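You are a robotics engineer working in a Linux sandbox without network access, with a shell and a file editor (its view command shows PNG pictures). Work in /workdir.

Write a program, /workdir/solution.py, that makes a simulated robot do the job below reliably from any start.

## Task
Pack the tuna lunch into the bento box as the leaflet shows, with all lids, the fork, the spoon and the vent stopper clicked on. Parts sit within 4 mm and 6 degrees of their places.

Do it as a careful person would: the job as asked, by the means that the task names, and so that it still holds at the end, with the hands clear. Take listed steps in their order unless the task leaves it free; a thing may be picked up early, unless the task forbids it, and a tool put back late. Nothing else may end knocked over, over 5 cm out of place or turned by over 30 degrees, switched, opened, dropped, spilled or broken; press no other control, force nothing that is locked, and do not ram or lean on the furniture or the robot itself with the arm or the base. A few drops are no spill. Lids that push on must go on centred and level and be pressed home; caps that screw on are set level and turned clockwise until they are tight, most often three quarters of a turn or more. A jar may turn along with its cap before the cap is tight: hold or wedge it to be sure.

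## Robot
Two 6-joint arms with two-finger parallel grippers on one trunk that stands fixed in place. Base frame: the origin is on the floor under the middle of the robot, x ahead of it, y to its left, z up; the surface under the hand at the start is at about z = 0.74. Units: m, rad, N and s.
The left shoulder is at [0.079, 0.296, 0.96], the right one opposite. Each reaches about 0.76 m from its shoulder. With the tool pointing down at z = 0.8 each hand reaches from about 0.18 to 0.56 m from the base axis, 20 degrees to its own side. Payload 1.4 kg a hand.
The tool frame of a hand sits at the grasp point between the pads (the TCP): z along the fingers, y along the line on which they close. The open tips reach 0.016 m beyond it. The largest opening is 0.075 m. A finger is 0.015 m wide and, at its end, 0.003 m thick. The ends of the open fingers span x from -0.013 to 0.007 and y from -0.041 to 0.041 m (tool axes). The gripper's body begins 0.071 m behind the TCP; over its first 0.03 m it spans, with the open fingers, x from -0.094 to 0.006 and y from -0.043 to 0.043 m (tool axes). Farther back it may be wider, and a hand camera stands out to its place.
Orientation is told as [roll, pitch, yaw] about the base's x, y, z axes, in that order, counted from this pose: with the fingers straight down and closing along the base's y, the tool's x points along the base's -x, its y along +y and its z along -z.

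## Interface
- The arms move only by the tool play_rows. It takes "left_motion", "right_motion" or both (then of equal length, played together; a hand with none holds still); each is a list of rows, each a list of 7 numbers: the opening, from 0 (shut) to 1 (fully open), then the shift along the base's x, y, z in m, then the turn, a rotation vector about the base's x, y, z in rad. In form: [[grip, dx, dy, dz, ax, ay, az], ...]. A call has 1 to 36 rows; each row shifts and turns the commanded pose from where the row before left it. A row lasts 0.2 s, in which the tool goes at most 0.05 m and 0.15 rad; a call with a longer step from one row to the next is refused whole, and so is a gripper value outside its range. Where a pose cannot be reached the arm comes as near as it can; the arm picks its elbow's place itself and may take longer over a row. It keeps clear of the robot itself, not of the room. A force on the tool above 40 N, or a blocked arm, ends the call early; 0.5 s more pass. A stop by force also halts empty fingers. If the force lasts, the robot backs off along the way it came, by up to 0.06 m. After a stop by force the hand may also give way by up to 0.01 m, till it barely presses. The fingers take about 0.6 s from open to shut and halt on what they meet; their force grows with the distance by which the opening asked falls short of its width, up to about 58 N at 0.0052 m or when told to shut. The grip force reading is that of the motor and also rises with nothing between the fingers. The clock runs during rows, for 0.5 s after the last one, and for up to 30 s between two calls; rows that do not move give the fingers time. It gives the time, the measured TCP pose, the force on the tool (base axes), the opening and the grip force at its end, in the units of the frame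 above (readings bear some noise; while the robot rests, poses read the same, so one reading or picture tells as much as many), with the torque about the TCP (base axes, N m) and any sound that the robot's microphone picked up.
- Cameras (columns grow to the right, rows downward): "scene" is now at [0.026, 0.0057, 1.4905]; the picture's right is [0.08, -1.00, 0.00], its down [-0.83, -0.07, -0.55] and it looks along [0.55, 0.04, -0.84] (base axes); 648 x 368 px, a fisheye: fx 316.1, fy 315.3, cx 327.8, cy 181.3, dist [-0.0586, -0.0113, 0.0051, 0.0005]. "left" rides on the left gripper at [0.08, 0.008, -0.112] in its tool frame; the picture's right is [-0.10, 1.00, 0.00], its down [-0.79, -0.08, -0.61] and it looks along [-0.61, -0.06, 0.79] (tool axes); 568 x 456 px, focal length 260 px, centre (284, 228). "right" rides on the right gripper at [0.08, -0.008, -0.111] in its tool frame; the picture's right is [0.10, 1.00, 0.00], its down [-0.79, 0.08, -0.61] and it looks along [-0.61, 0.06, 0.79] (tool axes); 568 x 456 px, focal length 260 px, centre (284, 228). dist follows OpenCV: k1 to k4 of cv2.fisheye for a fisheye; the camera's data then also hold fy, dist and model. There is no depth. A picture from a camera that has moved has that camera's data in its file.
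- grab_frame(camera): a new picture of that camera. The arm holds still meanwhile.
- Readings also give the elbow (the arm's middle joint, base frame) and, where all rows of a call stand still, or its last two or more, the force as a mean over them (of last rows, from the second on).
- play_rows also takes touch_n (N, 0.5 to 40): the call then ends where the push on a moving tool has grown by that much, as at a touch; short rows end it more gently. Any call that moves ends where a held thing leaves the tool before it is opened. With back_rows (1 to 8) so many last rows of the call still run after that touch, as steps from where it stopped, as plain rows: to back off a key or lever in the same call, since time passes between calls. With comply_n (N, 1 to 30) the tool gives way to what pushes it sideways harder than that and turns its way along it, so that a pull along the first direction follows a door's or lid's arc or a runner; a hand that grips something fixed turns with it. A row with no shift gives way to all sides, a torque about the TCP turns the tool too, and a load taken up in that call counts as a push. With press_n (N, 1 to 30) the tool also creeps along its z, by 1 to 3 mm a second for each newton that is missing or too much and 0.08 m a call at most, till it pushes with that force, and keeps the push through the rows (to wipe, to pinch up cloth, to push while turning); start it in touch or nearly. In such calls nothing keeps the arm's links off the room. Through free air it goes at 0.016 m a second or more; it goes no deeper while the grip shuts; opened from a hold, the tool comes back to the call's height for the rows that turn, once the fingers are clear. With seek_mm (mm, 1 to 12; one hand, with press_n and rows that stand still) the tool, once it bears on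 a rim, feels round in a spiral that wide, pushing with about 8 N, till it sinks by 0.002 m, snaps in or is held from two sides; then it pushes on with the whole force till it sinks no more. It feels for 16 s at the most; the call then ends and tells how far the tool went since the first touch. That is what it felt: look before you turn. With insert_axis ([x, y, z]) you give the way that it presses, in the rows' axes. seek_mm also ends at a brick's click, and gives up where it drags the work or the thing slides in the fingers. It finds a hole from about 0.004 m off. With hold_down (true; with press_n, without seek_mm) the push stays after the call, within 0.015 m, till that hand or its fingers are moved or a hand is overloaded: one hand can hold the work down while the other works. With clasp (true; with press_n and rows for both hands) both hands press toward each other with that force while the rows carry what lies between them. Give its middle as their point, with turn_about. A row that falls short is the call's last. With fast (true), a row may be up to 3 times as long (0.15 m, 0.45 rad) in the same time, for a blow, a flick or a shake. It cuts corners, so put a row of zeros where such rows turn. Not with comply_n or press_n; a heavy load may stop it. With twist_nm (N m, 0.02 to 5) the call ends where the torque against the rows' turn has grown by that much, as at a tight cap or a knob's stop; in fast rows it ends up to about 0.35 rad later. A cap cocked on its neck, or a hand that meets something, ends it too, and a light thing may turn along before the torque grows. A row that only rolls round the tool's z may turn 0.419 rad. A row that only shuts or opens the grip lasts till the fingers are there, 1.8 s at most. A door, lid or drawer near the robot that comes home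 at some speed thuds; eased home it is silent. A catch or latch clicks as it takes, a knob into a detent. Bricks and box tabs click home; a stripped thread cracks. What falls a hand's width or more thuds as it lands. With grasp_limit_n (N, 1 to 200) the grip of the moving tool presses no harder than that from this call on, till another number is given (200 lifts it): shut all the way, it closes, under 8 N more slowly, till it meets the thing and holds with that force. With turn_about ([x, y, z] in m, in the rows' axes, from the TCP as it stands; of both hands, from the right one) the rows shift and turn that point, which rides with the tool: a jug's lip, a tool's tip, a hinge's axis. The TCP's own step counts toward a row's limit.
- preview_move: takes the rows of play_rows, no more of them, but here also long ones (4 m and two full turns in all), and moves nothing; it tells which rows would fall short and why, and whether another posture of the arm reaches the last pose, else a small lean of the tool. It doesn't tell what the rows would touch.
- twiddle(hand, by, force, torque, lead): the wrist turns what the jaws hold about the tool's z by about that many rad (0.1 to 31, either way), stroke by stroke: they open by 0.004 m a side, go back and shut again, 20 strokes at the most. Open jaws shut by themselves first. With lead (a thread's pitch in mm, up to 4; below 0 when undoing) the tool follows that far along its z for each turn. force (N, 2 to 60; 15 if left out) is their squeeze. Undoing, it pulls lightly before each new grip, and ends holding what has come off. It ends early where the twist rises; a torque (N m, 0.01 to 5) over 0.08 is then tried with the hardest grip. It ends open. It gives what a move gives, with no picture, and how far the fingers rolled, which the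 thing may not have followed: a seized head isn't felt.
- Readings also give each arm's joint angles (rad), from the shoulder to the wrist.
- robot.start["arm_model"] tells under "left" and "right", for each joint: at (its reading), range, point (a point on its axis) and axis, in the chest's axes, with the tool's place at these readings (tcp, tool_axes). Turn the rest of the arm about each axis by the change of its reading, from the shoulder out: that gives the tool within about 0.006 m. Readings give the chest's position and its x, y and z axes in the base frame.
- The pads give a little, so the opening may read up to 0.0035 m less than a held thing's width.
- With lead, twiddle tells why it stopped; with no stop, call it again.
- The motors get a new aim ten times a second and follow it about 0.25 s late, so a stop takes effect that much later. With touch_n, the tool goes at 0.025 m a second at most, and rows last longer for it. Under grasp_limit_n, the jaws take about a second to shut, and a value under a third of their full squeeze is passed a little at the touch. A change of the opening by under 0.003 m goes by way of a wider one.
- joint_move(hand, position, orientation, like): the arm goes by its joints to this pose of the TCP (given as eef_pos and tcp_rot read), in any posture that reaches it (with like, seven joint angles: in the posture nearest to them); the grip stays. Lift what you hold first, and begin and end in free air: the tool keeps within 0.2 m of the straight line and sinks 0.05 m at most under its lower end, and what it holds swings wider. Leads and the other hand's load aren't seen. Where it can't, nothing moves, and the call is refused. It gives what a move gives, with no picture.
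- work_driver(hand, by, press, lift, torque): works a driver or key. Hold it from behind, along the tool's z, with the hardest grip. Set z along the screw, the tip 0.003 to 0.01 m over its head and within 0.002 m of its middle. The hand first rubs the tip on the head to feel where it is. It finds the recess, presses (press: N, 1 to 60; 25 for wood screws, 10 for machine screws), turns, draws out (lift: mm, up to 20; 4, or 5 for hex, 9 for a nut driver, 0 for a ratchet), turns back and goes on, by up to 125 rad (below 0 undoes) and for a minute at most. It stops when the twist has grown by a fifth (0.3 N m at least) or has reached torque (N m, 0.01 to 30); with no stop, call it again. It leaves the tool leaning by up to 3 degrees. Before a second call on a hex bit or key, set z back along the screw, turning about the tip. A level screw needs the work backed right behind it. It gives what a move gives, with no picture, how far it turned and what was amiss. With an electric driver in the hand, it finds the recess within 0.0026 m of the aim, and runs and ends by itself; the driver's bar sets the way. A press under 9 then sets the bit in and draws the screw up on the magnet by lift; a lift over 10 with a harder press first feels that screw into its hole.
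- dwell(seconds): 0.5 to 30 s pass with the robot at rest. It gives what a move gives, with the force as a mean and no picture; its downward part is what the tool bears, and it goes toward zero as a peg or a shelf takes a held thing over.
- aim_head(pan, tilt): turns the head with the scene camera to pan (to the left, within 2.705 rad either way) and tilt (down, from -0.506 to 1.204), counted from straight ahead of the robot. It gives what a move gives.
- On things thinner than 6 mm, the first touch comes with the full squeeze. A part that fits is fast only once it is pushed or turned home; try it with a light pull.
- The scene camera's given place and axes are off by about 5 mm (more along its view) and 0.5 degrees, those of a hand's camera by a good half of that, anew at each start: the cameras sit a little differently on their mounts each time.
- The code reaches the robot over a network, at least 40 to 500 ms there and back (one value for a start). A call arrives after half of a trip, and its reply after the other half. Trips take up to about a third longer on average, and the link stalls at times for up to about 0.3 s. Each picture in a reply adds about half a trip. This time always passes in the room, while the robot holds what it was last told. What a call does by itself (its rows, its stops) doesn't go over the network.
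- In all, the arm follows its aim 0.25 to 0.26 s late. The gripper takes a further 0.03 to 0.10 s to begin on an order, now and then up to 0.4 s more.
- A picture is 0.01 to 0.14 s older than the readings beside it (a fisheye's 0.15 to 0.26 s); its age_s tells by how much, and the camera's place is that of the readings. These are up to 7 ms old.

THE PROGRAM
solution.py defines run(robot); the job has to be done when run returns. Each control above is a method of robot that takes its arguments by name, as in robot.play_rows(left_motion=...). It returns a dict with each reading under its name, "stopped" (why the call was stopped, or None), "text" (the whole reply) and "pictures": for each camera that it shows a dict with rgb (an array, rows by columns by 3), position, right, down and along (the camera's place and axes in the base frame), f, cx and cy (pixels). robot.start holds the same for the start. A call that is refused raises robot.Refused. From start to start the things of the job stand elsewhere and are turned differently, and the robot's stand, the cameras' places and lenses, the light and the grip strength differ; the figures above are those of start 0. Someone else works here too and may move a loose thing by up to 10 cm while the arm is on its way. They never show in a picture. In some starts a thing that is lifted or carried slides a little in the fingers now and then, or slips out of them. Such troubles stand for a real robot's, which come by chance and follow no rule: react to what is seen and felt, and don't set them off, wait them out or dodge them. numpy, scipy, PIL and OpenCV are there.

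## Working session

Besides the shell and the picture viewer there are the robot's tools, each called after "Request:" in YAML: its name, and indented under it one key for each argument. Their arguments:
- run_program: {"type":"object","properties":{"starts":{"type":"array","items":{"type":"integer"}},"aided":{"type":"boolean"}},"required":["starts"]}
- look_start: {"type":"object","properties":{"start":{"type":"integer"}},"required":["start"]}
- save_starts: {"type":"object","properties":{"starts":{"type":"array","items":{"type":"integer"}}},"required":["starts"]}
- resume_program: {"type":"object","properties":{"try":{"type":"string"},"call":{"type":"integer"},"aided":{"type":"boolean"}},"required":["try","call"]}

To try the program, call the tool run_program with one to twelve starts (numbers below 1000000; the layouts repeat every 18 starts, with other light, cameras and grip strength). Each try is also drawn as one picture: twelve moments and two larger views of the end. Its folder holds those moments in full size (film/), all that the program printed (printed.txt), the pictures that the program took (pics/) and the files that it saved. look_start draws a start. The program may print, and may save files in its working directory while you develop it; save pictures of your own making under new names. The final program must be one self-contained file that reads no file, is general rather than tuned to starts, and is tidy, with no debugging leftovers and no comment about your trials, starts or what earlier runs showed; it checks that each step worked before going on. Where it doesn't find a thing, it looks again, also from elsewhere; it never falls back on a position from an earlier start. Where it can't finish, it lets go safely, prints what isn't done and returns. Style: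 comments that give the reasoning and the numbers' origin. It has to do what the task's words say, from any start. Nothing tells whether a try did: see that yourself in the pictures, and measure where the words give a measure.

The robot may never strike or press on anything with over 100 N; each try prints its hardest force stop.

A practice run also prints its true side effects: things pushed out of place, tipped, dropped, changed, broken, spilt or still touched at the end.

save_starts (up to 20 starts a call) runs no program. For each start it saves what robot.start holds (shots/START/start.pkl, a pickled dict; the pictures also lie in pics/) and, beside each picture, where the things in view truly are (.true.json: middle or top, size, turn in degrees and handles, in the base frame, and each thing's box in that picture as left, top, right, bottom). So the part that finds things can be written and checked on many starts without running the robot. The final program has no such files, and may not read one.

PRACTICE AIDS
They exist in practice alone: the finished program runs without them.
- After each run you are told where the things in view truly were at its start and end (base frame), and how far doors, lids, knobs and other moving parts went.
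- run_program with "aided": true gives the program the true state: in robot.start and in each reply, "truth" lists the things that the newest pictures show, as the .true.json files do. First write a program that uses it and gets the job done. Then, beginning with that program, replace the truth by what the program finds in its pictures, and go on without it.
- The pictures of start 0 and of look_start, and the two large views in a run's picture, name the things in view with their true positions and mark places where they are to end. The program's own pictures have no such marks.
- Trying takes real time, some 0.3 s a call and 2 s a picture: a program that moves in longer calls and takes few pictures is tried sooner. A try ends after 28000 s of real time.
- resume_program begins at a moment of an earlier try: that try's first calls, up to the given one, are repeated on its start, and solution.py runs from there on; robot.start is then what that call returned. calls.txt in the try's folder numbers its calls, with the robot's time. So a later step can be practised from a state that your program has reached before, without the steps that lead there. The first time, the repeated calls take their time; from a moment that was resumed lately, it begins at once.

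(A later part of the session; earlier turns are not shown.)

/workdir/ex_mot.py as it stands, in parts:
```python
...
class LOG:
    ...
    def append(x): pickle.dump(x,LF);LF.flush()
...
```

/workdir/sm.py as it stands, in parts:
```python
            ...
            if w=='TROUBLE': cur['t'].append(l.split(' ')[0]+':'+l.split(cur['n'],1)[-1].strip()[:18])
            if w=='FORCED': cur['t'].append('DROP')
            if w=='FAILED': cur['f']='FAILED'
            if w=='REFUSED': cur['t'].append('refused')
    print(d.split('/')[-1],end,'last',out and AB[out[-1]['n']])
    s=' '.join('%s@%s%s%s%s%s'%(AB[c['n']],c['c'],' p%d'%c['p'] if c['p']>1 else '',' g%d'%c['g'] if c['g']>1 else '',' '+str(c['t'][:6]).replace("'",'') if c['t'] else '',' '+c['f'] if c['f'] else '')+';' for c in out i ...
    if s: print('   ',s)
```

```bash
cd /workdir && python - <<'EOF'
s=open('sm.py').read()
s=s.replace("            if w=='FAILED'","            if w=='FORCED': cur['t'].append('DROP')\n            if w=='FAILED'").replace("c['t'][:4]","c['t'][:6]").replace("[:24])","[:18])")
open('sm.py','w').write(s)
EOF
python sm.py 019 | sed -E 's/[0-9]+:it slipped out of //g; s/, ,/,/g'
```

```text
019_start36 910 END sim 1965 real 2762 cpu 250 MB 208 last stp
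    LD@0 [56:it has slid in the, 102:it has slid in the, 149:it has slid in the, 154:it has slid in the]; SD@181 p2; ice@275 g3; tub@336 g2; tubL@384 g2; may@446 [452:no way was found t, 460:no way was found t, 468:no way was found t, 476:no way was found t, 484:no way was found t, 492:no way was found t] FAILED; oniL@632 g2 [DROP, ]; cra@669 g2; LID@716 g2; spo@756 p2 g2; for@818 g2 [DROP, ]; stp@854 p2;
019_start56 1117 END sim 2161 real 3301 cpu 278 MB 464 last spo
    ice@102 g4 [DROP, ]; tub@183 g3 [DROP, ]; may@291 p2 g2 [323:it has slid in the]; mayL@406 g3 [DROP, ]; oniL@491 g2 [DROP, ]; cra@598 g2 [DROP, ]; LID@639 g2 [DROP, ]; spo@706 p13 g8 [710:it has gone from i, "768:the arm didnt get", "775:the arm didnt get", CRASH];
019_start59 640 END sim 1482 real 1945 cpu 132 MB 256 last stp
    LD@0 g2 [DROP, "40:it isnt where it "]; ice@124 g2 [DROP, ]; tub@165 ["172:it isnt where it "]; may@223 g2 [DROP, ]; mayL@318 p2 g2 [DROP, ]; oniL@401 g2; LID@465 g2; stp@569 g2 [585:the fingers met so, 590:the fingers met so];
019_start62 919 END sim 2161 real 3300 cpu 562 MB 477 last spo
    LD@0 g2; ice@109 g2 [120:no way was found t, 134:no way was found t, 148:no way was found t, 162:no way was found t, 172:no way was found t, 182:no way was found t]; may@319 g2 [DROP, ]; oni@379 g2 [DROP, ]; mayL@413 g2 [DROP, ]; LID@527 g3 [DROP, ]; spo@581 p9 g9 ["616:the arm didnt get", 789:it has slid in the, "821:the fingers didnt", "839:the fingers didnt", "870:the fingers didnt"];
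019_start63 915 END sim 2140 real 3300 cpu 636 MB 262 last stp
    LD@0 g2 [DROP, ]; ice@124 g2 [136:the fingers met so]; tubL@207 g2; may@280 g2; cel@324 g3 [DROP, ]; oni@381 p2; oniL@470 g6 [DROP, "512:the fingers didnt", "519:the arm didnt get", "534:the fingers didnt", "541:the arm didnt get"]; LID@644 p2; spo@700 [DROP, 725:no way was found t, 735:no way was found t, 747:no way was found t, 759:no way was found t] FAILED; for@873 p2; stp@913 [CRASH];
019_start64 749 END sim 1660 real 2303 cpu 161 MB 256 last stp
    cel@218 g3 ["261:the arm didnt get", "271:the arm didnt get"]; mayL@328 p2 g2; celL@394 g3 [DROP, 419:no way was found t, 427:no way was found t, 435:no way was found t, 443:no way was found t]; oniL@545 g2 [DROP, ]; for@682 g2 [DROP, ];
019_start66 746 END sim 1970 real 3115 cpu 735 MB 199 last stp
    SD@51 p2 g2; ice@135 [DROP, 161:no way was found t, 169:no way was found t, 177:no way was found t, 185:no way was found t] FAILED; may@317 p2; cel@354 g2; oni@400 g2; celL@500 g2 [DROP, ]; cra@572 g2;
019_start68 720 END sim 2141 real 3304 cpu 677 MB 447 last for
    LD@0 g3; may@227 g2; celL@344 p2; LID@432 g2; spo@473 [479:no way was found t, 487:no way was found t, 495:no way was found t, 503:no way was found t, 511:no way was found t, 519:no way was found t] FAILED; for@591 ["617:it cant be seen i", 629:no way was found t, 641:no way was found t, 651:no way was found t, 675:no way was found t, 703:no way was found t];
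019_start69 602 END sim 1112 real 1650 cpu 131 MB 231 last stp
    cel@204 g2 [DROP, ]; celL@307 g2 [DROP, ]; cra@421 [434:it has slid in the]; spo@491 g2;
019_start70 448 END sim 1338 real 2269 cpu 186 MB 196 last SD
    SD@57 ["93:its seat cant be ", "119:its seat cant be ", "145:its seat cant be ", "171:its seat cant be ", "197:its seat cant be ", "223:its seat cant be "] FAILED;
019_start71 710 END sim 1864 real 2580 cpu 341 MB 287 last stp
    LD@0 [DROP, "42:the arm didnt get", "47:the arm didnt get", "52:the arm didnt get", "57:the arm didnt get"] FAILED; ice@107 g2 [DROP, 130:no way was found t]; tubL@191 g2 [202:the fingers met so, 207:the fingers met so, 213:the fingers met so, 219:the fingers met so, 227:the fingers met so, 233:the fingers met so]; may@286 p2; oni@352 g3 [DROP, 405:it has slid in the]; cra@500 p2 g2 ["531:it cant be seen i"]; LID@558 [DROP, 579:no way was found t, 589:no way was found t, 599:no way was found t, 609:no way was found t] FAILED;
019_start73 1098 END sim 2581 real 3302 cpu 249 MB 235 last stp
    LD@0 p2 ["153:it wont go in", 172:it has slid in the]; ice@237 g2; tub@282 g2 [DROP, 313:the fingers met so, 320:the fingers met so, 325:the fingers met so]; tubL@356 g2 [DROP, ]; may@432 g2 [DROP, ]; cel@482 g2; cra@622 [625:it has gone from i]; spo@697 ["722:the arm didnt get", 728:it has gone from i, 736:no way was found t, 744:no way was found t, 752:no way was found t, 760:no way was found t] FAILED; stp@857 [DROP, 913:it is nowhere to b, 957:it is nowhere to b, 1001:it is nowhere to b, 1045:it is nowhere to b];
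```

```bash
cd /workdir && ls && wc -l src/*
```

```text
all6.pkl
box1.pkl
box2.pkl
box3.pkl
build.py
cams0.pkl
dev.py
devtail.py
e1.py
e2.py
e3.py
e4.py
e5.py
e6.py
e7.py
e8.py
ed1.py
ex_kin.py
ex_lib.py
ex_mot.py
ex_vis.py
exk.py
geo.py
kin.pkl
kin2.pkl
kin3.pkl
kin4.pkl
ld.py
lens.pkl
lg.py
looks.py
mont.py
moves.py
o.txt
o1.txt
o2.txt
old
orth.py
ortho.py
par.pkl
pics
pics.py
runs
scenes.pkl
shots
sm.py
solution.py
src
src_012
src_013
src_014
src_014pre
start0
sweep.pkl
t33.py
t34.py
t40.py
t41.py
t42.py
t43.py
t44.py
t50.py
t51.py
t52.py
t53.py
t54.py
t60.py
t61.py
t62.py
t63.py
t64.py
t65.py
t66.py
t70.py
t71.py
t72.py
t73.py
t74.py
t75.py
t76.py
t77.py
t78.py
t80.py
t81.py
t82.py
t83.py
tr.sh
truths.py
v
   101 src/a_geom.py
   134 src/b1_solid.py
   117 src/b2_parts.py
    61 src/c_kin.py
   236 src/d1_vision.py
   213 src/d2_search.py
   164 src/e_belief.py
   160 src/f_grasp.py
   258 src/g_plan.py
   226 src/h_arm.py
   323 src/i_eyes.py
   639 src/j_job.py
     8 src/z_head.txt
  2640 total
```

```bash
cd /workdir && cat src/j_job.py
```

```text
# ---------------------------------------------------------------- the job

class Job:
    PATIENCE = 3600  # s, about three times what the job takes

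    def __init__(self, robot):
        self.robot, self.belief = robot, Belief(robot.start)
        self.arms = {hand: Arm(robot, self.belief, hand) for hand in HANDS}
        self.eyes = Eyes(robot, self.belief, self.arms)
        self.done, self.shunned, self.clicked, self.pressed, self.surveyed = [], [], set(), set(), None

    # -------------------------------------------------------- getting about

    def floor(self, arm):
        """The height above which a hand and its load pass over everything."""
        belief = self.belief
        tops = [apply(belief.pose(n), SHAPES[n].corners)[:, 2].max() for n in belief.parent if n != arm.held]
        return max(tops + [TABLE + 0.062]) + (0.035 if arm.held else 0.025)

    def park(self, arm):
        if not arm.parked:
            arm.travel(Arm.PARKED[arm.hand], self.floor(arm), None if arm.held else 0.05)
            arm.parked = True

    def go(self, arm, T, opening=None):
        """Travel to a pose; the other arm makes way first."""
        for other in self.arms.values():
            if other is not arm:
                self.park(other)
        arm.travel(T, self.floor(arm), opening)

    def viewpoints(self, hand, point, distance, turn_by=0.0, lean_by=0.0):
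        """Reachable poses from which the hand's camera sees a point; first those about `turn_by` off the arm's direction."""
        arm = self.arms[hand]
        ahead = apply(self.belief.mount[hand], unit(np.array([0, -0.3, 1])) * distance)  # clear of the fingers
        toward = point - arm.kinematics.foot
        choices = np.array(list(itertools.product(np.arange(-120, 121, 10) * DEG, np.arange(-20, 61, 10) * DEG, (1, 1.2, 1.5))))
        tools = np.array([hand_pose(point, np.arctan2(toward[1], toward[0]) + yaw, lean) @ flat(*-ahead * scale)
                          for yaw, lean, scale in choices])
        bulk = arm.bulk() @ tools[:, :3, :3].transpose(0, 2, 1) + tools[:, None, :3, 3]
        rise = np.maximum(self.floor(arm) - bulk[..., 2].min(1), 0)[:, None] * UP
        tools[:, :3, 3] += rise
        room = self.belief.reach(hand, tools)[1]
        cost = (np.abs(choices - [turn_by, lean_by, 1]) @ [1, 1, 2.4]) + np.exp(-room / 0.1) + 5 * rise[:, 2]
        order = np.argsort(cost)
        return tools[order[((room > 0.06) & (room_clearance(bulk + rise[:, None]).min(1) > 0.025))[order]]]

    def nearest_hand(self, point):
        return "left" if point[1] > 0 else "right"

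    def inspect(self, name, turn_by=0.0, hand=None, lean_by=0.0, **options):
        """Go to where a part can be seen well, and measure it."""
        shape = SHAPES[name]
        middle = apply(self.belief.pose(name), shape.middle)
        arm = self.arms[hand or self.nearest_hand(middle)]
        tools = self.viewpoints(arm.hand, middle, 0.18 + 0.5 * shape.radius, turn_by, lean_by)[:150:5]
        if not len(tools):
            return False
        shown = np.array([self.eyes.shown(arm.hand, T, name) for T in tools])
        self.go(arm, tools[np.argmax(shown >= 0.7 * shown.max())], None if arm.held else WIDEST)
        return self.eyes.look(arm.hand, name, **options)

    def examine(self, name):
        """Look at a part from one side after another until it is made out."""
        views = [(0.0, 0.0, 8), (0.9, 0.0, 5), (-0.9, 0.0, 0)]
        if name == "stopper":  # only from low down does its stem show, and with it which way up it is
            views = [(0.0, 0.0, np.inf), (0.5, 0.9, 10), (-0.9, 0.9, 0), (0.0, 0.0, 0)]
        return any(name in self.belief.parent and self.inspect(name, turn_by, lean_by=lean_by, margin=margin)
                   for turn_by, lean_by, margin in views)

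    def survey(self, wanted=None):
        """Look from the head, with the arms out of the way. Rough guesses are dropped, as they may be mistakes."""
        for arm in self.arms.values():
            self.park(arm)
        guesses = {name: self.belief.pose(name) for name in set(self.belief.parent) - self.eyes.sure - self.eyes.fallen}
        for name in guesses:
            self.belief.forget(name)
        self.eyes.search("scene", wanted)
        for name, T in guesses.items():  # one that the head can't see is kept, unless its place has been taken
            if name not in self.belief.parent and all(norm((T - self.belief.pose(n))[:2, 3]) > 0.03 for n in self.belief.parent):
                self.eyes.start(name, T)
        self.surveyed = len(self.done)

    def locate(self, name):
        """Make sure that there is a guess of where a part lies: from near where it fell, from the head, from the hands."""
        belief, eyes = self.belief, self.eyes
        if name not in belief.parent and name in eyes.fallen and name in eyes.last_seen:
            hand = self.nearest_hand(eyes.last_seen[name])
            for T in self.viewpoints(hand, eyes.last_seen[name], 0.28)[:1]:
                self.go(self.arms[hand], T, WIDEST)
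                eyes.search(hand, name)
            trace_truth(name)
        if name not in belief.parent:
            self.survey(name if name in eyes.last_seen or eyes.wrong[name] else None)
        if name not in belief.parent:
            self.scan(name)
        if name not in belief.parent:
            eyes.wrong[name].clear()
            raise Trouble("it is nowhere to be seen")

    def scan(self, name):
        """Look over the table, each time from where most is seen of the places at which the part may be."""
        belief, eyes = self.belief, self.eyes
        places = np.array([p for p in eyes.ground.points[::6, ::6].reshape(-1, 3) if within_reach(p)])
        from_head = places - belief.pose(("scene", "camera"))[:3, 3]
        hidden = cast([(SHAPES[n], belief.pose(n)) for n in belief.parent], places - from_head, unit(from_head), norm(from_head))[0]
        chance = (0.15 + np.isfinite(hidden)) * (0.05 + np.exp(-norm(places - eyes.last_seen.get(name, [0.4, 0.2, TABLE])) / 0.15))
        options = []
        for x, y in itertools.product((0.25, 0.42, 0.6), np.arange(-0.45, 0.7, 0.16)):
            hand = self.nearest_hand((x, y))
            tools = self.viewpoints(hand, np.array([x, y, TABLE]), 0.26)
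            options += [(hand, T) for T in tools[::len(tools) // 16 + 1]]
        shows = np.array([eyes.in_sight(hand, T, places) for hand, T in options])
        for _ in range(14):
            if name not in belief.parent:
                k = np.argmax(shows @ chance)
                chance[shows[k]] *= 0.1
                self.go(self.arms[options[k][0]], options[k][1], WIDEST)
                eyes.search(options[k][0], name)

    def calibrate(self):
        """Each hand looks at the box from several sides. That tells the box's place and the arms' errors."""
        self.robot.aim_head(pan=0.0, tilt=1.05)
        self.locate("box")
        for hand, turn_by in itertools.product(HANDS, (0.0, -1.1, 1.1)):
            if not self.inspect("box", turn_by, hand) and "box" in self.eyes.sure:
                self.refind_box()
        if "box" not in self.eyes.sure:
            self.eyes.lose("box")
            raise Trouble("it can't be made out")

    def refind_box(self):
        """Look for the box where it was, and then from the head. What is in it or on it goes with it."""
        belief, before = self.belief, self.belief.pose("box")
        hands = sorted(HANDS, key=lambda hand: (bool(self.arms[hand].held), hand != self.nearest_hand(before[:3, 3])))
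        for anew in (False, True):
            for arm in self.arms.values():
                self.park(arm)
            if anew:
                self.eyes.search_box()
            belief.loosen("box", leeway("box", [0.003, 0.003, 0], 0, 0.02))
            if any(self.inspect("box", turn_by, hand) for hand in hands for turn_by in (0.0, 0.9)):
                return
        self.eyes.start("box", before)

    # -------------------------------------------------------- one part

    def route(self, name):
        legs = Route(self.belief, self.eyes.ground, name, self.shunned).direct()
        if not legs and self.surveyed != len(self.done) and name not in (*DIVIDERS, "lid"):
            self.survey()  # for a stopover the map of the bare places has to be fresh
        legs = legs or Route(self.belief, self.eyes.ground, name, self.shunned).find()
        trace("route", name, legs and [(l.hand, l.kind, round(np.arccos(-l.grasp[2, 2]) / DEG), (l.pose @ l.grasp)[:3, 3], round(l.opening * 1000), l.short) for l in legs])
        return legs

    def fetch(self, name):
        """Find a part, look at it closely and pick it up."""
        belief, eyes = self.belief, self.eyes
        self.locate(name)
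        if name not in eyes.sure and not self.examine(name):
            if name in belief.parent:
                eyes.lose(name, wrong=True)
            raise Trouble("it isn't where it seemed to be")
        if name in DIVIDERS:  # from the grasp it is seen edge-on, which leaves its place lengthwise in doubt
            self.inspect(name, 0.8)
        for _ in range(4):
            legs = self.route(name)
            if not legs:
                # One picture leaves the distance, and so the height, in doubt.
                if not (self.inspect(name, 1.0) | self.inspect(name, -1.0)):
                    eyes.lose(name)
                    raise Trouble("it has gone from its place")
                legs = self.route(name)
            if not legs:
                eyes.lose(name)
                raise Trouble("no way was found to take it to its place")
            leg, planned = legs[0], belief.pose(name)
            if leg.kind == DRAG:
                return self.drag(name, (leg.pose - planned)[:3, 3] * [1, 1, 0])
            arm, grasp = self.arms[leg.hand], inv(planned) @ leg.pose @ leg.grasp
            self.go(arm, self.before_grasp(name, planned @ grasp), leg.opening)
            if not eyes.look(leg.hand, name):
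                eyes.lose(name)
                raise Trouble("it has gone from its place")
            if separation(belief.pose(name), planned) < 0.005:
                break
        tool = belief.pose(name) @ grasp
        self.shunned.append((leg.hand, tool, 0.7))
        way, depth = self.way_in(name, tool)
        arm.creep(tool, depth + np.array([0.009, 0.004]), way, 1.2 * MM)
        # Only 6 mm at first, so that fingers which land on the part press it lightly.
        for left in sorted({max(depth - 0.006, 0), 0}, reverse=True):
            if arm.feel(shifted(tool, way * left), way, 0.0012 + 0.002 * (left > 0)) > 0.0035:
                raise Trouble("the fingers met something")
        if name in DIVIDERS and abs(grasp[2, 1]) > 0.7:  # lying flat, it is only 3 mm high
            arm.feel(shifted(tool, -UP * 0.004))
        trace("at grasp", difference(arm.tool(), tool) * SHOW)
        self.take(arm, name)
        self.shunned.pop()
        for names in (self.pressed, eyes.fallen, eyes.unclicked):
            names.discard(name)
        return None

    def way_in(self, name, tool):
        """The direction along which the fingers slide over a part, and how far they go beyond its top."""
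        way, corners = unit(UP - tool[:3, 1] * tool[2, 1]), gripper(WIDEST).corners
        top = (apply(self.belief.pose(name), SHAPES[name].corners) @ way).max()
        return way, top - (apply(tool, corners[corners[:, 2] >= 0]) @ way).min()

    def before_grasp(self, name, tool):
        way, depth = self.way_in(name, tool)
        return shifted(tool, way * (depth + 0.015))

    def take(self, arm, name):
        """Shut the fingers on a part. It comes to lie flat against them and midway between them."""
        belief, T = self.belief, inv(arm.tool()) @ self.belief.pose(name)
        if turns_of(name) >= 4:  # it is named anew so that the fingers close along its y
            step = 1e-6 if turns_of(name) == ROUND else np.pi / 2
            T = T @ flat(yaw=step * np.round(np.arctan2(-T[1, 0], T[1, 1]) / step))
        width, across = grasp_width(name, inv(T)), T[:3, 1 + np.argmax(np.abs(T[1, 1:3]))]
        across = across * np.sign(across[1])
        askew = np.arccos(min(across[1], 1))
        if name in DIVIDERS and askew > 7 * DEG and width < 0.01 and not self.holder():
            # Squeezed askew it would jam in its stand, so it is first drawn out with a light grip.
            arm.set_fingers(0.0, 8)
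            arm.glide(shifted(arm.tool(), UP * 0.018), free=False)
        arm.set_fingers(0.0, HOLDS[name].force)
        trace("gap", name, arm.gap, T)
        if not width - 0.004 < arm.gap < width + (0.001 if name in DIVIDERS else 0.003):
            if not self.holder():
                self.eyes.lose(name)
            arm.set_fingers(arm.gap + 0.012)
            raise Trouble("the fingers didn't close on it properly")
        T = twist(np.r_[0, 0, 0, unit(np.cross(across, [0, 1, 0])) * askew], PAD * 0.5) @ T
        T[1, 3] = -T[1, 2] * SHAPES[name].high[2] / 2
        axes = np.kron(np.eye(2), T[:3, :3].T)
        belief.put(name, SHAPES[name], T, axes @ spread([0.0012, 0.0004, 0.0012], [0.012, 0.03, 0.012]) @ axes.T, arm.hand)
        arm.held, arm.held_gap = name, arm.gap

    def let_go(self, arm, opening, parent=None, away=UP):
        name, belief = arm.held, self.belief
        arm.held = None
        if belief.parent[name] == arm.hand:
            belief.attach(name, parent)
            belief.loosen(name, leeway(name, 0.001, 0.02, 0.015))
        arm.set_fingers(opening)
        arm.glide(shifted(arm.tool(), away * 0.04))

    def put_down(self, arm, leg):
        name = arm.held
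        self.go(arm, shifted(leg.pose, UP * 0.015) @ inv(arm.in_hand()))
        self.belief.loosen(name, leeway(name, 0.001, 0.02, 0.01))
        self.eyes.look(arm.hand, name)
        tool = leg.pose @ inv(arm.in_hand())
        arm.creep(tool, (0.012,), within=0.002)
        arm.feel(shifted(tool, -UP * 0.012))  # the map may have taken the table for a board
        arm.nudge(arm.tool(), free=False)
        self.let_go(arm, leg.opening)
        if tilt_of(leg.pose) > 3 * DEG:  # it has settled on its own
            self.eyes.sure.discard(name)
            self.eyes.fallen.add(name)

    def hand_over(self, giver, leg, taking):
        name, taker, belief, planned = giver.held, self.arms[taking.hand], self.belief, giver.in_hand()

        def tool(back=0.0):
            return belief.pose(name) @ taking.grasp @ flat(z=-back)

        self.go(giver, leg.pose @ inv(giver.in_hand()))
        self.shunned.append((taker.hand, tool(), 0.7))
        taker.travel(tool(0.1), self.floor(taker), taking.opening)
        try:
            for back in (0.07, 0.045):
                taker.glide(tool(back))
                belief.loosen(name, leeway(name, 0.001, 0.02, 0.01))
                self.eyes.look(taker.hand, name)
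                if separation(giver.in_hand(), planned) > 0.012:
                    raise Trouble("it has slid in the fingers")
< truncated lines 281-356 >
...ase) @ seat.pose) @ leg.pose
        rim = max(TABLE + SHAPES["box"].high[2] - leg.pose[2, 3], seat.entry)
        covers, aside, watcher = name.endswith("lid"), np.eye(4), None
        guides = ["long divider"] * (name == "short divider")

        def tool_at(height):
            return belief.pose(seat.base) @ self.seat_pose(name) @ spin @ aside @ flat(z=height) @ inv(arm.in_hand())

        def height():
            return self.offset(name)[2]

        def aim(low=False):
            belief.loosen(name, leeway(name, [0.0007, 0.0001, 0.0007], [0.002, 0.015], 0.001) if name in DIVIDERS
                          else leeway(name, 0.0007, 0.015, 0.005))
            seen = {name} if low else set()  # down in the box it may be hidden
            for viewer in [watcher, arm] if watcher else [arm]:
                eyes.look(viewer.hand, name, *[seat.base] * (not covers), also=guides)
                seen |= eyes.seen
            if name not in seen:
                raise Trouble("it can't be seen")
            if not covers and seat.base not in seen:
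                self.refind_box()
                raise Trouble("its seat can't be seen")
            trace("aimed", self.offset(name) * SHOW)
            if separation(arm.in_hand(), planned) > 0.006:
                raise Trouble("it has slid in the fingers")

        def caught(guide):
            """A plate that lands on one end swivels in the fingers and is hardly felt, so look."""
            belief.loosen(name, leeway(name, [0.0005, 0.0001, 0.001], [0.002, 0.02], 0.001))
            eyes.look(watcher.hand, name)
            trace("watched", self.offset(name) * SHOW)
            return height() + abs(self.offset(name)[4]) * SHAPES[name].high[0] > guide - 0.0012

        def goes_in():
            for guide in (rim, seat.entry) if name in DIVIDERS else (seat.entry,):
                if height() > guide - 0.002:
                    arm.creep(tool_at(guide), [d for d in (0.012, 0.007) if guide + d < height()] + [0.003])
                    trace("creep", self.offset(name) * SHOW)
                    short = arm.feel(tool_at(guide - 0.005), near=0.002)
                    trace("probe", guide * 1000, self.offset(name) * SHOW, arm.force)
                    for radius in () if name in DIVIDERS else (0.0015, 0.003):
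                        if short > 0.0022 and arm.clicks == clicks:
                            arm.stir(tool_at(guide - 0.002), radius)
                            short = arm.feel(tool_at(guide - 0.005), near=0.002)
                            trace("stirred", radius * 1000, self.offset(name) * SHOW, arm.force)
                    if short > 0.003 and arm.clicks == clicks or watcher and name in DIVIDERS and caught(guide):
                        return False
            while arm.clicks == clicks and height() > leg.short + 0.001:
                goal = max(height() - 0.012, leg.short - 0.001)
                short = arm.feel(tool_at(goal), near=0.002)
                trace("down", goal * 1000, self.offset(name) * SHOW, arm.force)
                if short > 0.002 or goal < leg.short:
                    break
            if seat.clicks and arm.clicks == clicks and height() < 0.004:
                self.push_home(arm, tool_at(height() - 0.001), (6, 10))
            return arm.clicks > clicks or height() < leg.short + (0.006 if name in DIVIDERS else 0.003)

        # The other hand's camera helps where the own one sees things edge-on, and wherever two tries have failed.
        edge_on = name in DIVIDERS or (leg.pose @ leg.grasp)[2, 0] < -0.55
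        for attempt in range(10):
            if afresh := attempt in (0, 2, 6):
                belief.loosen("box", leeway("box", [0.0007, 0.0007, 0], 0, 0.003))
                if covers and not self.sight(arm, tool_at(rim + 0.026), seat.base, (attempt + 2) // 4):
                    self.refind_box()
                    raise Trouble("what it goes on can't be seen")
                if watcher is None or covers:
                    self.go(arm, tool_at(rim + 0.02))
                    watcher = self.watch(arm, tool_at(0)) if edge_on or attempt else None
                    trace("watcher", watcher and watcher.tool())
                else:
                    arm.glide(tool_at(rim + 0.02))
                aim()
            # Each further try is made at the next point of a sunflower pattern round the aim.
            # A divider has room lengthwise, so for it the pattern is one of shift and turn across its slots.
            a, b = 0.0007 * np.sqrt(attempt) * np.array([np.cos(2.4 * attempt), np.sin(2.4 * attempt)])
            aside = flat(0, 0.7 * a, 0, 0.7 * b / SHAPES[name].radius) if name in DIVIDERS else flat(a, b)
            if not afresh or rim > seat.entry + 0.005:
                arm.glide(tool_at((seat.entry if height() < rim - 0.002 or name not in DIVIDERS else rim) + 0.016))
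                aim(low=True)
            if goes_in():
                break
            belief.loosen("box", leeway("box", [0.0015, 0.0015, 0], 0, 0.008))  # it is light, and slides at a touch
        else:
            arm.glide(tool_at(rim + 0.02))
            self.shunned.append((arm.hand, leg.pose @ leg.grasp, 3.0))
            raise Trouble("it won't go in")
        arm.nudge(arm.tool(), free=False)
        self.let_go(arm, leg.opening, seat.base)
        if watcher:
            eyes.look(watcher.hand, name)
        self.verify(arm, name, arm.clicks > clicks)

    def verify(self, arm, name, clicked):
        """See where a part has come to rest. Only a part that is centred and level can click."""
        belief, seat = self.belief, SEATS[name]
        belief.loosen("box", leeway("box", [0.0015, 0.0015, 0], 0, 0.008))
        if clicked:
            self.clicked.add(name)
            T = inv(belief.pose(seat.base)) @ belief.pose(name)
            T = seat.pose @ flat(yaw=yaw_of(inv(seat.pose) @ T) - self.offset(name)[5])
            belief.put(name, SHAPES[name], T, leeway(name, 0.0003, 0.002, 0.002), seat.base)
        else:
            belief.loosen(name, leeway(name, [0.001, 0.001, 0.003], 0.02, 0.01))
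        seen = self.eyes.look(arm.hand, name)
        for turn_by in (0.0, 0.9):
            if not clicked and not (seen and self.in_seat(name)):
                belief.loosen(name, leeway(name, 0.002, 0.03, 0.02))
                seen = self.inspect(name, turn_by, arm.hand)
        trace("seated", name, clicked, seen, self.in_seat(name), self.offset(name) * SHOW)
        trace_truth(name)
        if not clicked and not seen:
            self.eyes.lose(name)
            raise Trouble("it can't be seen in its place")

    def push_home(self, arm, tool, pushes):
        """Push ever harder (N) until a click is heard."""
        clicks = arm.clicks
        for push in pushes:
            stopped = arm.follow([tool], free=False, push=push)
            trace("pushed", push, arm.clicks - clicks, difference(arm.tool(), tool) * SHOW, arm.force)
            if stopped or arm.clicks > clicks or arm.aside(tool) > 0.006:
                break

    def touch_top(self, name, push, shift=np.zeros(3)):
        """Set the tips of the shut fingers on a part, with the arm and posture that yield least to a push (N)."""
        belief, closed = self.belief, gripper(0.0)
        top = np.array([-0.021 * (name in CUTLERY), 0, SHAPES[name].high[2]]) + 0.008 * unit(shift) @ belief.pose(name)[:3, :3] * [1, 1, 0]
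        things = [(SHAPES[n], belief.pose(n)) for n in belief.parent if n != name]
        tools = np.array([hand_pose((0, 0, 0), yaw * DEG, lean * DEG) for yaw in range(0, 360, 15) for lean in range(-40, 51, 10)])
        tools[:, :3, 3] = [-(closed.corners @ T[:3, :3].T)[np.argsort(closed.corners @ T[2, :3])[:4]].mean(0) for T in tools]
        options = []
        for hand, arm in self.arms.items():
            placed = np.array([shifted(T, apply(belief.pose(name), top)) for T in tools])
            q, room = belief.reach(hand, placed)
            room = np.minimum(room, belief.reach(hand, np.array([shifted(T, shift) for T in placed]))[1])
            for k in np.flatnonzero((room > 0.05) & (q[:, 2] > 15 * DEG)):
                give = norm(difference(arm.kinematics.chain(q[k] + arm.yielding(q[k], push))[0], placed[k])[:3])
                cost = give * 250 / push + np.exp(-room[k] / 0.1) + 0.3 * abs(q[k, 5]) + 5 * max(placed[k, 2, 0] - 0.35, 0)
                options.append((cost + sum(c for h, P, c in self.shunned if h == hand and norm((P - placed[k]).ravel()) < 0.5), hand, k))
        for _, hand, k in sorted(options):
            T = shifted(tools[k], apply(belief.pose(name), top))
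            corners = apply(T, closed.corners[closed.corners[:, 2] < 0.01])
            if (corners[:, 2] - self.eyes.ground.height(corners)).min() > 0.006 and all(
                    closed.clearance(P, things) > 0.003 and body_room(belief, hand, P, closed.swollen) > BODY_MARGIN
                    for P in (shifted(T, -UP * 0.003), shifted(T, shift))):
                break
        else:
            raise Trouble("no fingertip can get on top of it")
        arm = self.arms[hand]
        trace("touch_top", name, hand, T)
        self.shunned.append((hand, T, 0.3))
        self.go(arm, shifted(T, UP * 0.03), 0.04)
        if not self.eyes.look(hand, name) and not (belief.parent[name] and "box" in self.eyes.seen):
            self.refind_box() if belief.parent[name] else self.eyes.lose(name)
            raise Trouble("it can't be seen in its place")
        arm.set_fingers(0.0)
        T = shifted(tools[k], apply(belief.pose(name), top))
        arm.creep(T, (0.012, 0.005), within=0.001)
        arm.feel(shifted(T, -UP * 0.004))
        return arm, T

    def lift_off(self, arm):
        arm.nudge(arm.tool(), free=False, stride=0.02)
        T = arm.tool()
        arm.glide(shifted(T, UP * 0.02))
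        arm.opening = 0.05
        arm.glide(shifted(T, UP * 0.04))

    def drag(self, name, shift):
        """Draw a low part along the table with the fingertips."""
        arm = self.touch_top(name, 5, shift)[0]
        arm.follow(arm.line(shifted(arm.tool(), shift), 0.004), free=False, push=5)
        trace("dragged", shift * 1000, arm.force)
        self.lift_off(arm)
        self.eyes.start(name, shifted(self.belief.pose(name), shift))
        self.eyes.sure.discard(name)

    def press(self, name):
        """Press a part home. The two large lids snap at about 20 N, the small parts at under 5 N."""
        most = 35 if name in ("lid", "tub lid") else 15
        clicks = {hand: arm.clicks for hand, arm in self.arms.items()}
        arm, T = self.touch_top(name, most)
        self.pressed.add(name)
        if arm.clicks == clicks[arm.hand]:
            self.push_home(arm, shifted(T, -UP * 0.002), range(10, most + 1, 5))
        self.lift_off(arm)
        self.verify(arm, name, arm.clicks > clicks[arm.hand])
        if name not in self.clicked and name not in ("lid", *CUTLERY):
            self.eyes.sure.discard(name)
            self.eyes.fallen.add(name)
            self.eyes.unclicked.add(name)

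    def holder(self):
        return next((arm for arm in self.arms.values() if arm.held), None)

    def step(self, name):
        """Do the next thing that a part needs."""
        holder = self.holder()
        if "box" not in self.eyes.sure:
            self.calibrate()
        elif not holder:
            (self.press if self.in_seat(name) and name not in self.pressed else self.fetch)(name)
        else:
            legs = self.route(name)
            if not legs:  # how it lies in the fingers may have been misjudged
                self.park(holder)
                self.belief.loosen(name, leeway(name, 0.004, 0.1, 0.03))
                self.eyes.look(holder.hand, name)
                legs = self.route(name)
            if not legs:
                raise Trouble("no way was found to go on")
            if legs[0].kind == HAND_OVER:
                self.hand_over(holder, *legs[:2])
            else:
                (self.seat if legs[0].kind == SEAT else self.put_down)(holder, legs[0])

    def note_slip(self, arm):
        name, arm.held = arm.held, None
        if self.belief.parent[name] == arm.hand:
            self.belief.attach(name, None)
            trace("fell from", self.belief.pose(name))
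            self.eyes.lose(name)
            self.eyes.fallen.add(name)
            trace_checkpoint(self, "fallen " + name)

    def pack(self, name):
        """Work on a part until it sits in its place. False if that doesn't come about."""
        self.shunned, troubles, in_this_hold = [], 0, 0
        for _ in range(50):
            holder = self.holder()
            if name in self.clicked or not SEATS[name].clicks and not holder and self.in_seat(name):
                self.belief.attach(name, SEATS[name].base)
                return True
            if troubles > 14 or max(arm.clock for arm in self.arms.values()) > self.PATIENCE:
                break
            in_this_hold *= bool(holder)
            try:
                if in_this_hold > 3 and name not in DIVIDERS:
                    self.give_up(holder)
                else:
                    self.step(name)
            except (Trouble, self.robot.Refused, np.linalg.LinAlgError) as trouble:
                print(f"{name}: {trouble}")
                trace("TROUBLE", name, str(trouble))
                troubles, in_this_hold = troubles + 1, in_this_hold + 1
                if isinstance(trouble, Slipped):
                    self.note_slip(trouble.arm)
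        return False

    def give_up(self, arm):
        """Set down what a hand holds: on a free spot, or else gently on whatever is below it."""
        name, legs = arm.held, Route(self.belief, self.eyes.ground, arm.held).down()
        if legs:
            self.put_down(arm, legs[0])
        else:
            if arm.parked:
                self.go(arm, hand_pose((0.38, np.sign(arm.kinematics.foot[1]) * 0.3, 0.95)))
            for _ in range(25):
                if arm.feel(shifted(arm.tool(), -UP * 0.01)) > 0.004:
                    break
            self.let_go(arm, arm.gap + 0.01)
        self.eyes.sure.discard(name)
        self.eyes.fallen.add(name)

    def run(self):
        for name in SEATS:
            if name not in self.done:
                trace_checkpoint(self, name)
                if not self.pack(name):
                    break  # the later steps build on this one
                self.done.append(name)
        for arm in sorted(self.arms.values(), key=lambda arm: not arm.held):
            for action in [self.give_up] * bool(arm.held) + [self.park]:
                try:
                    action(arm)
                except (Trouble, self.robot.Refused) as trouble:
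                    print(f"{arm.hand} arm: {trouble}")
        left = [name for name in SEATS if name not in self.done]
        print("Not done: " + ", ".join(left) if left else "The lunch is packed.")


def run(robot):
    Job(robot).run()
```

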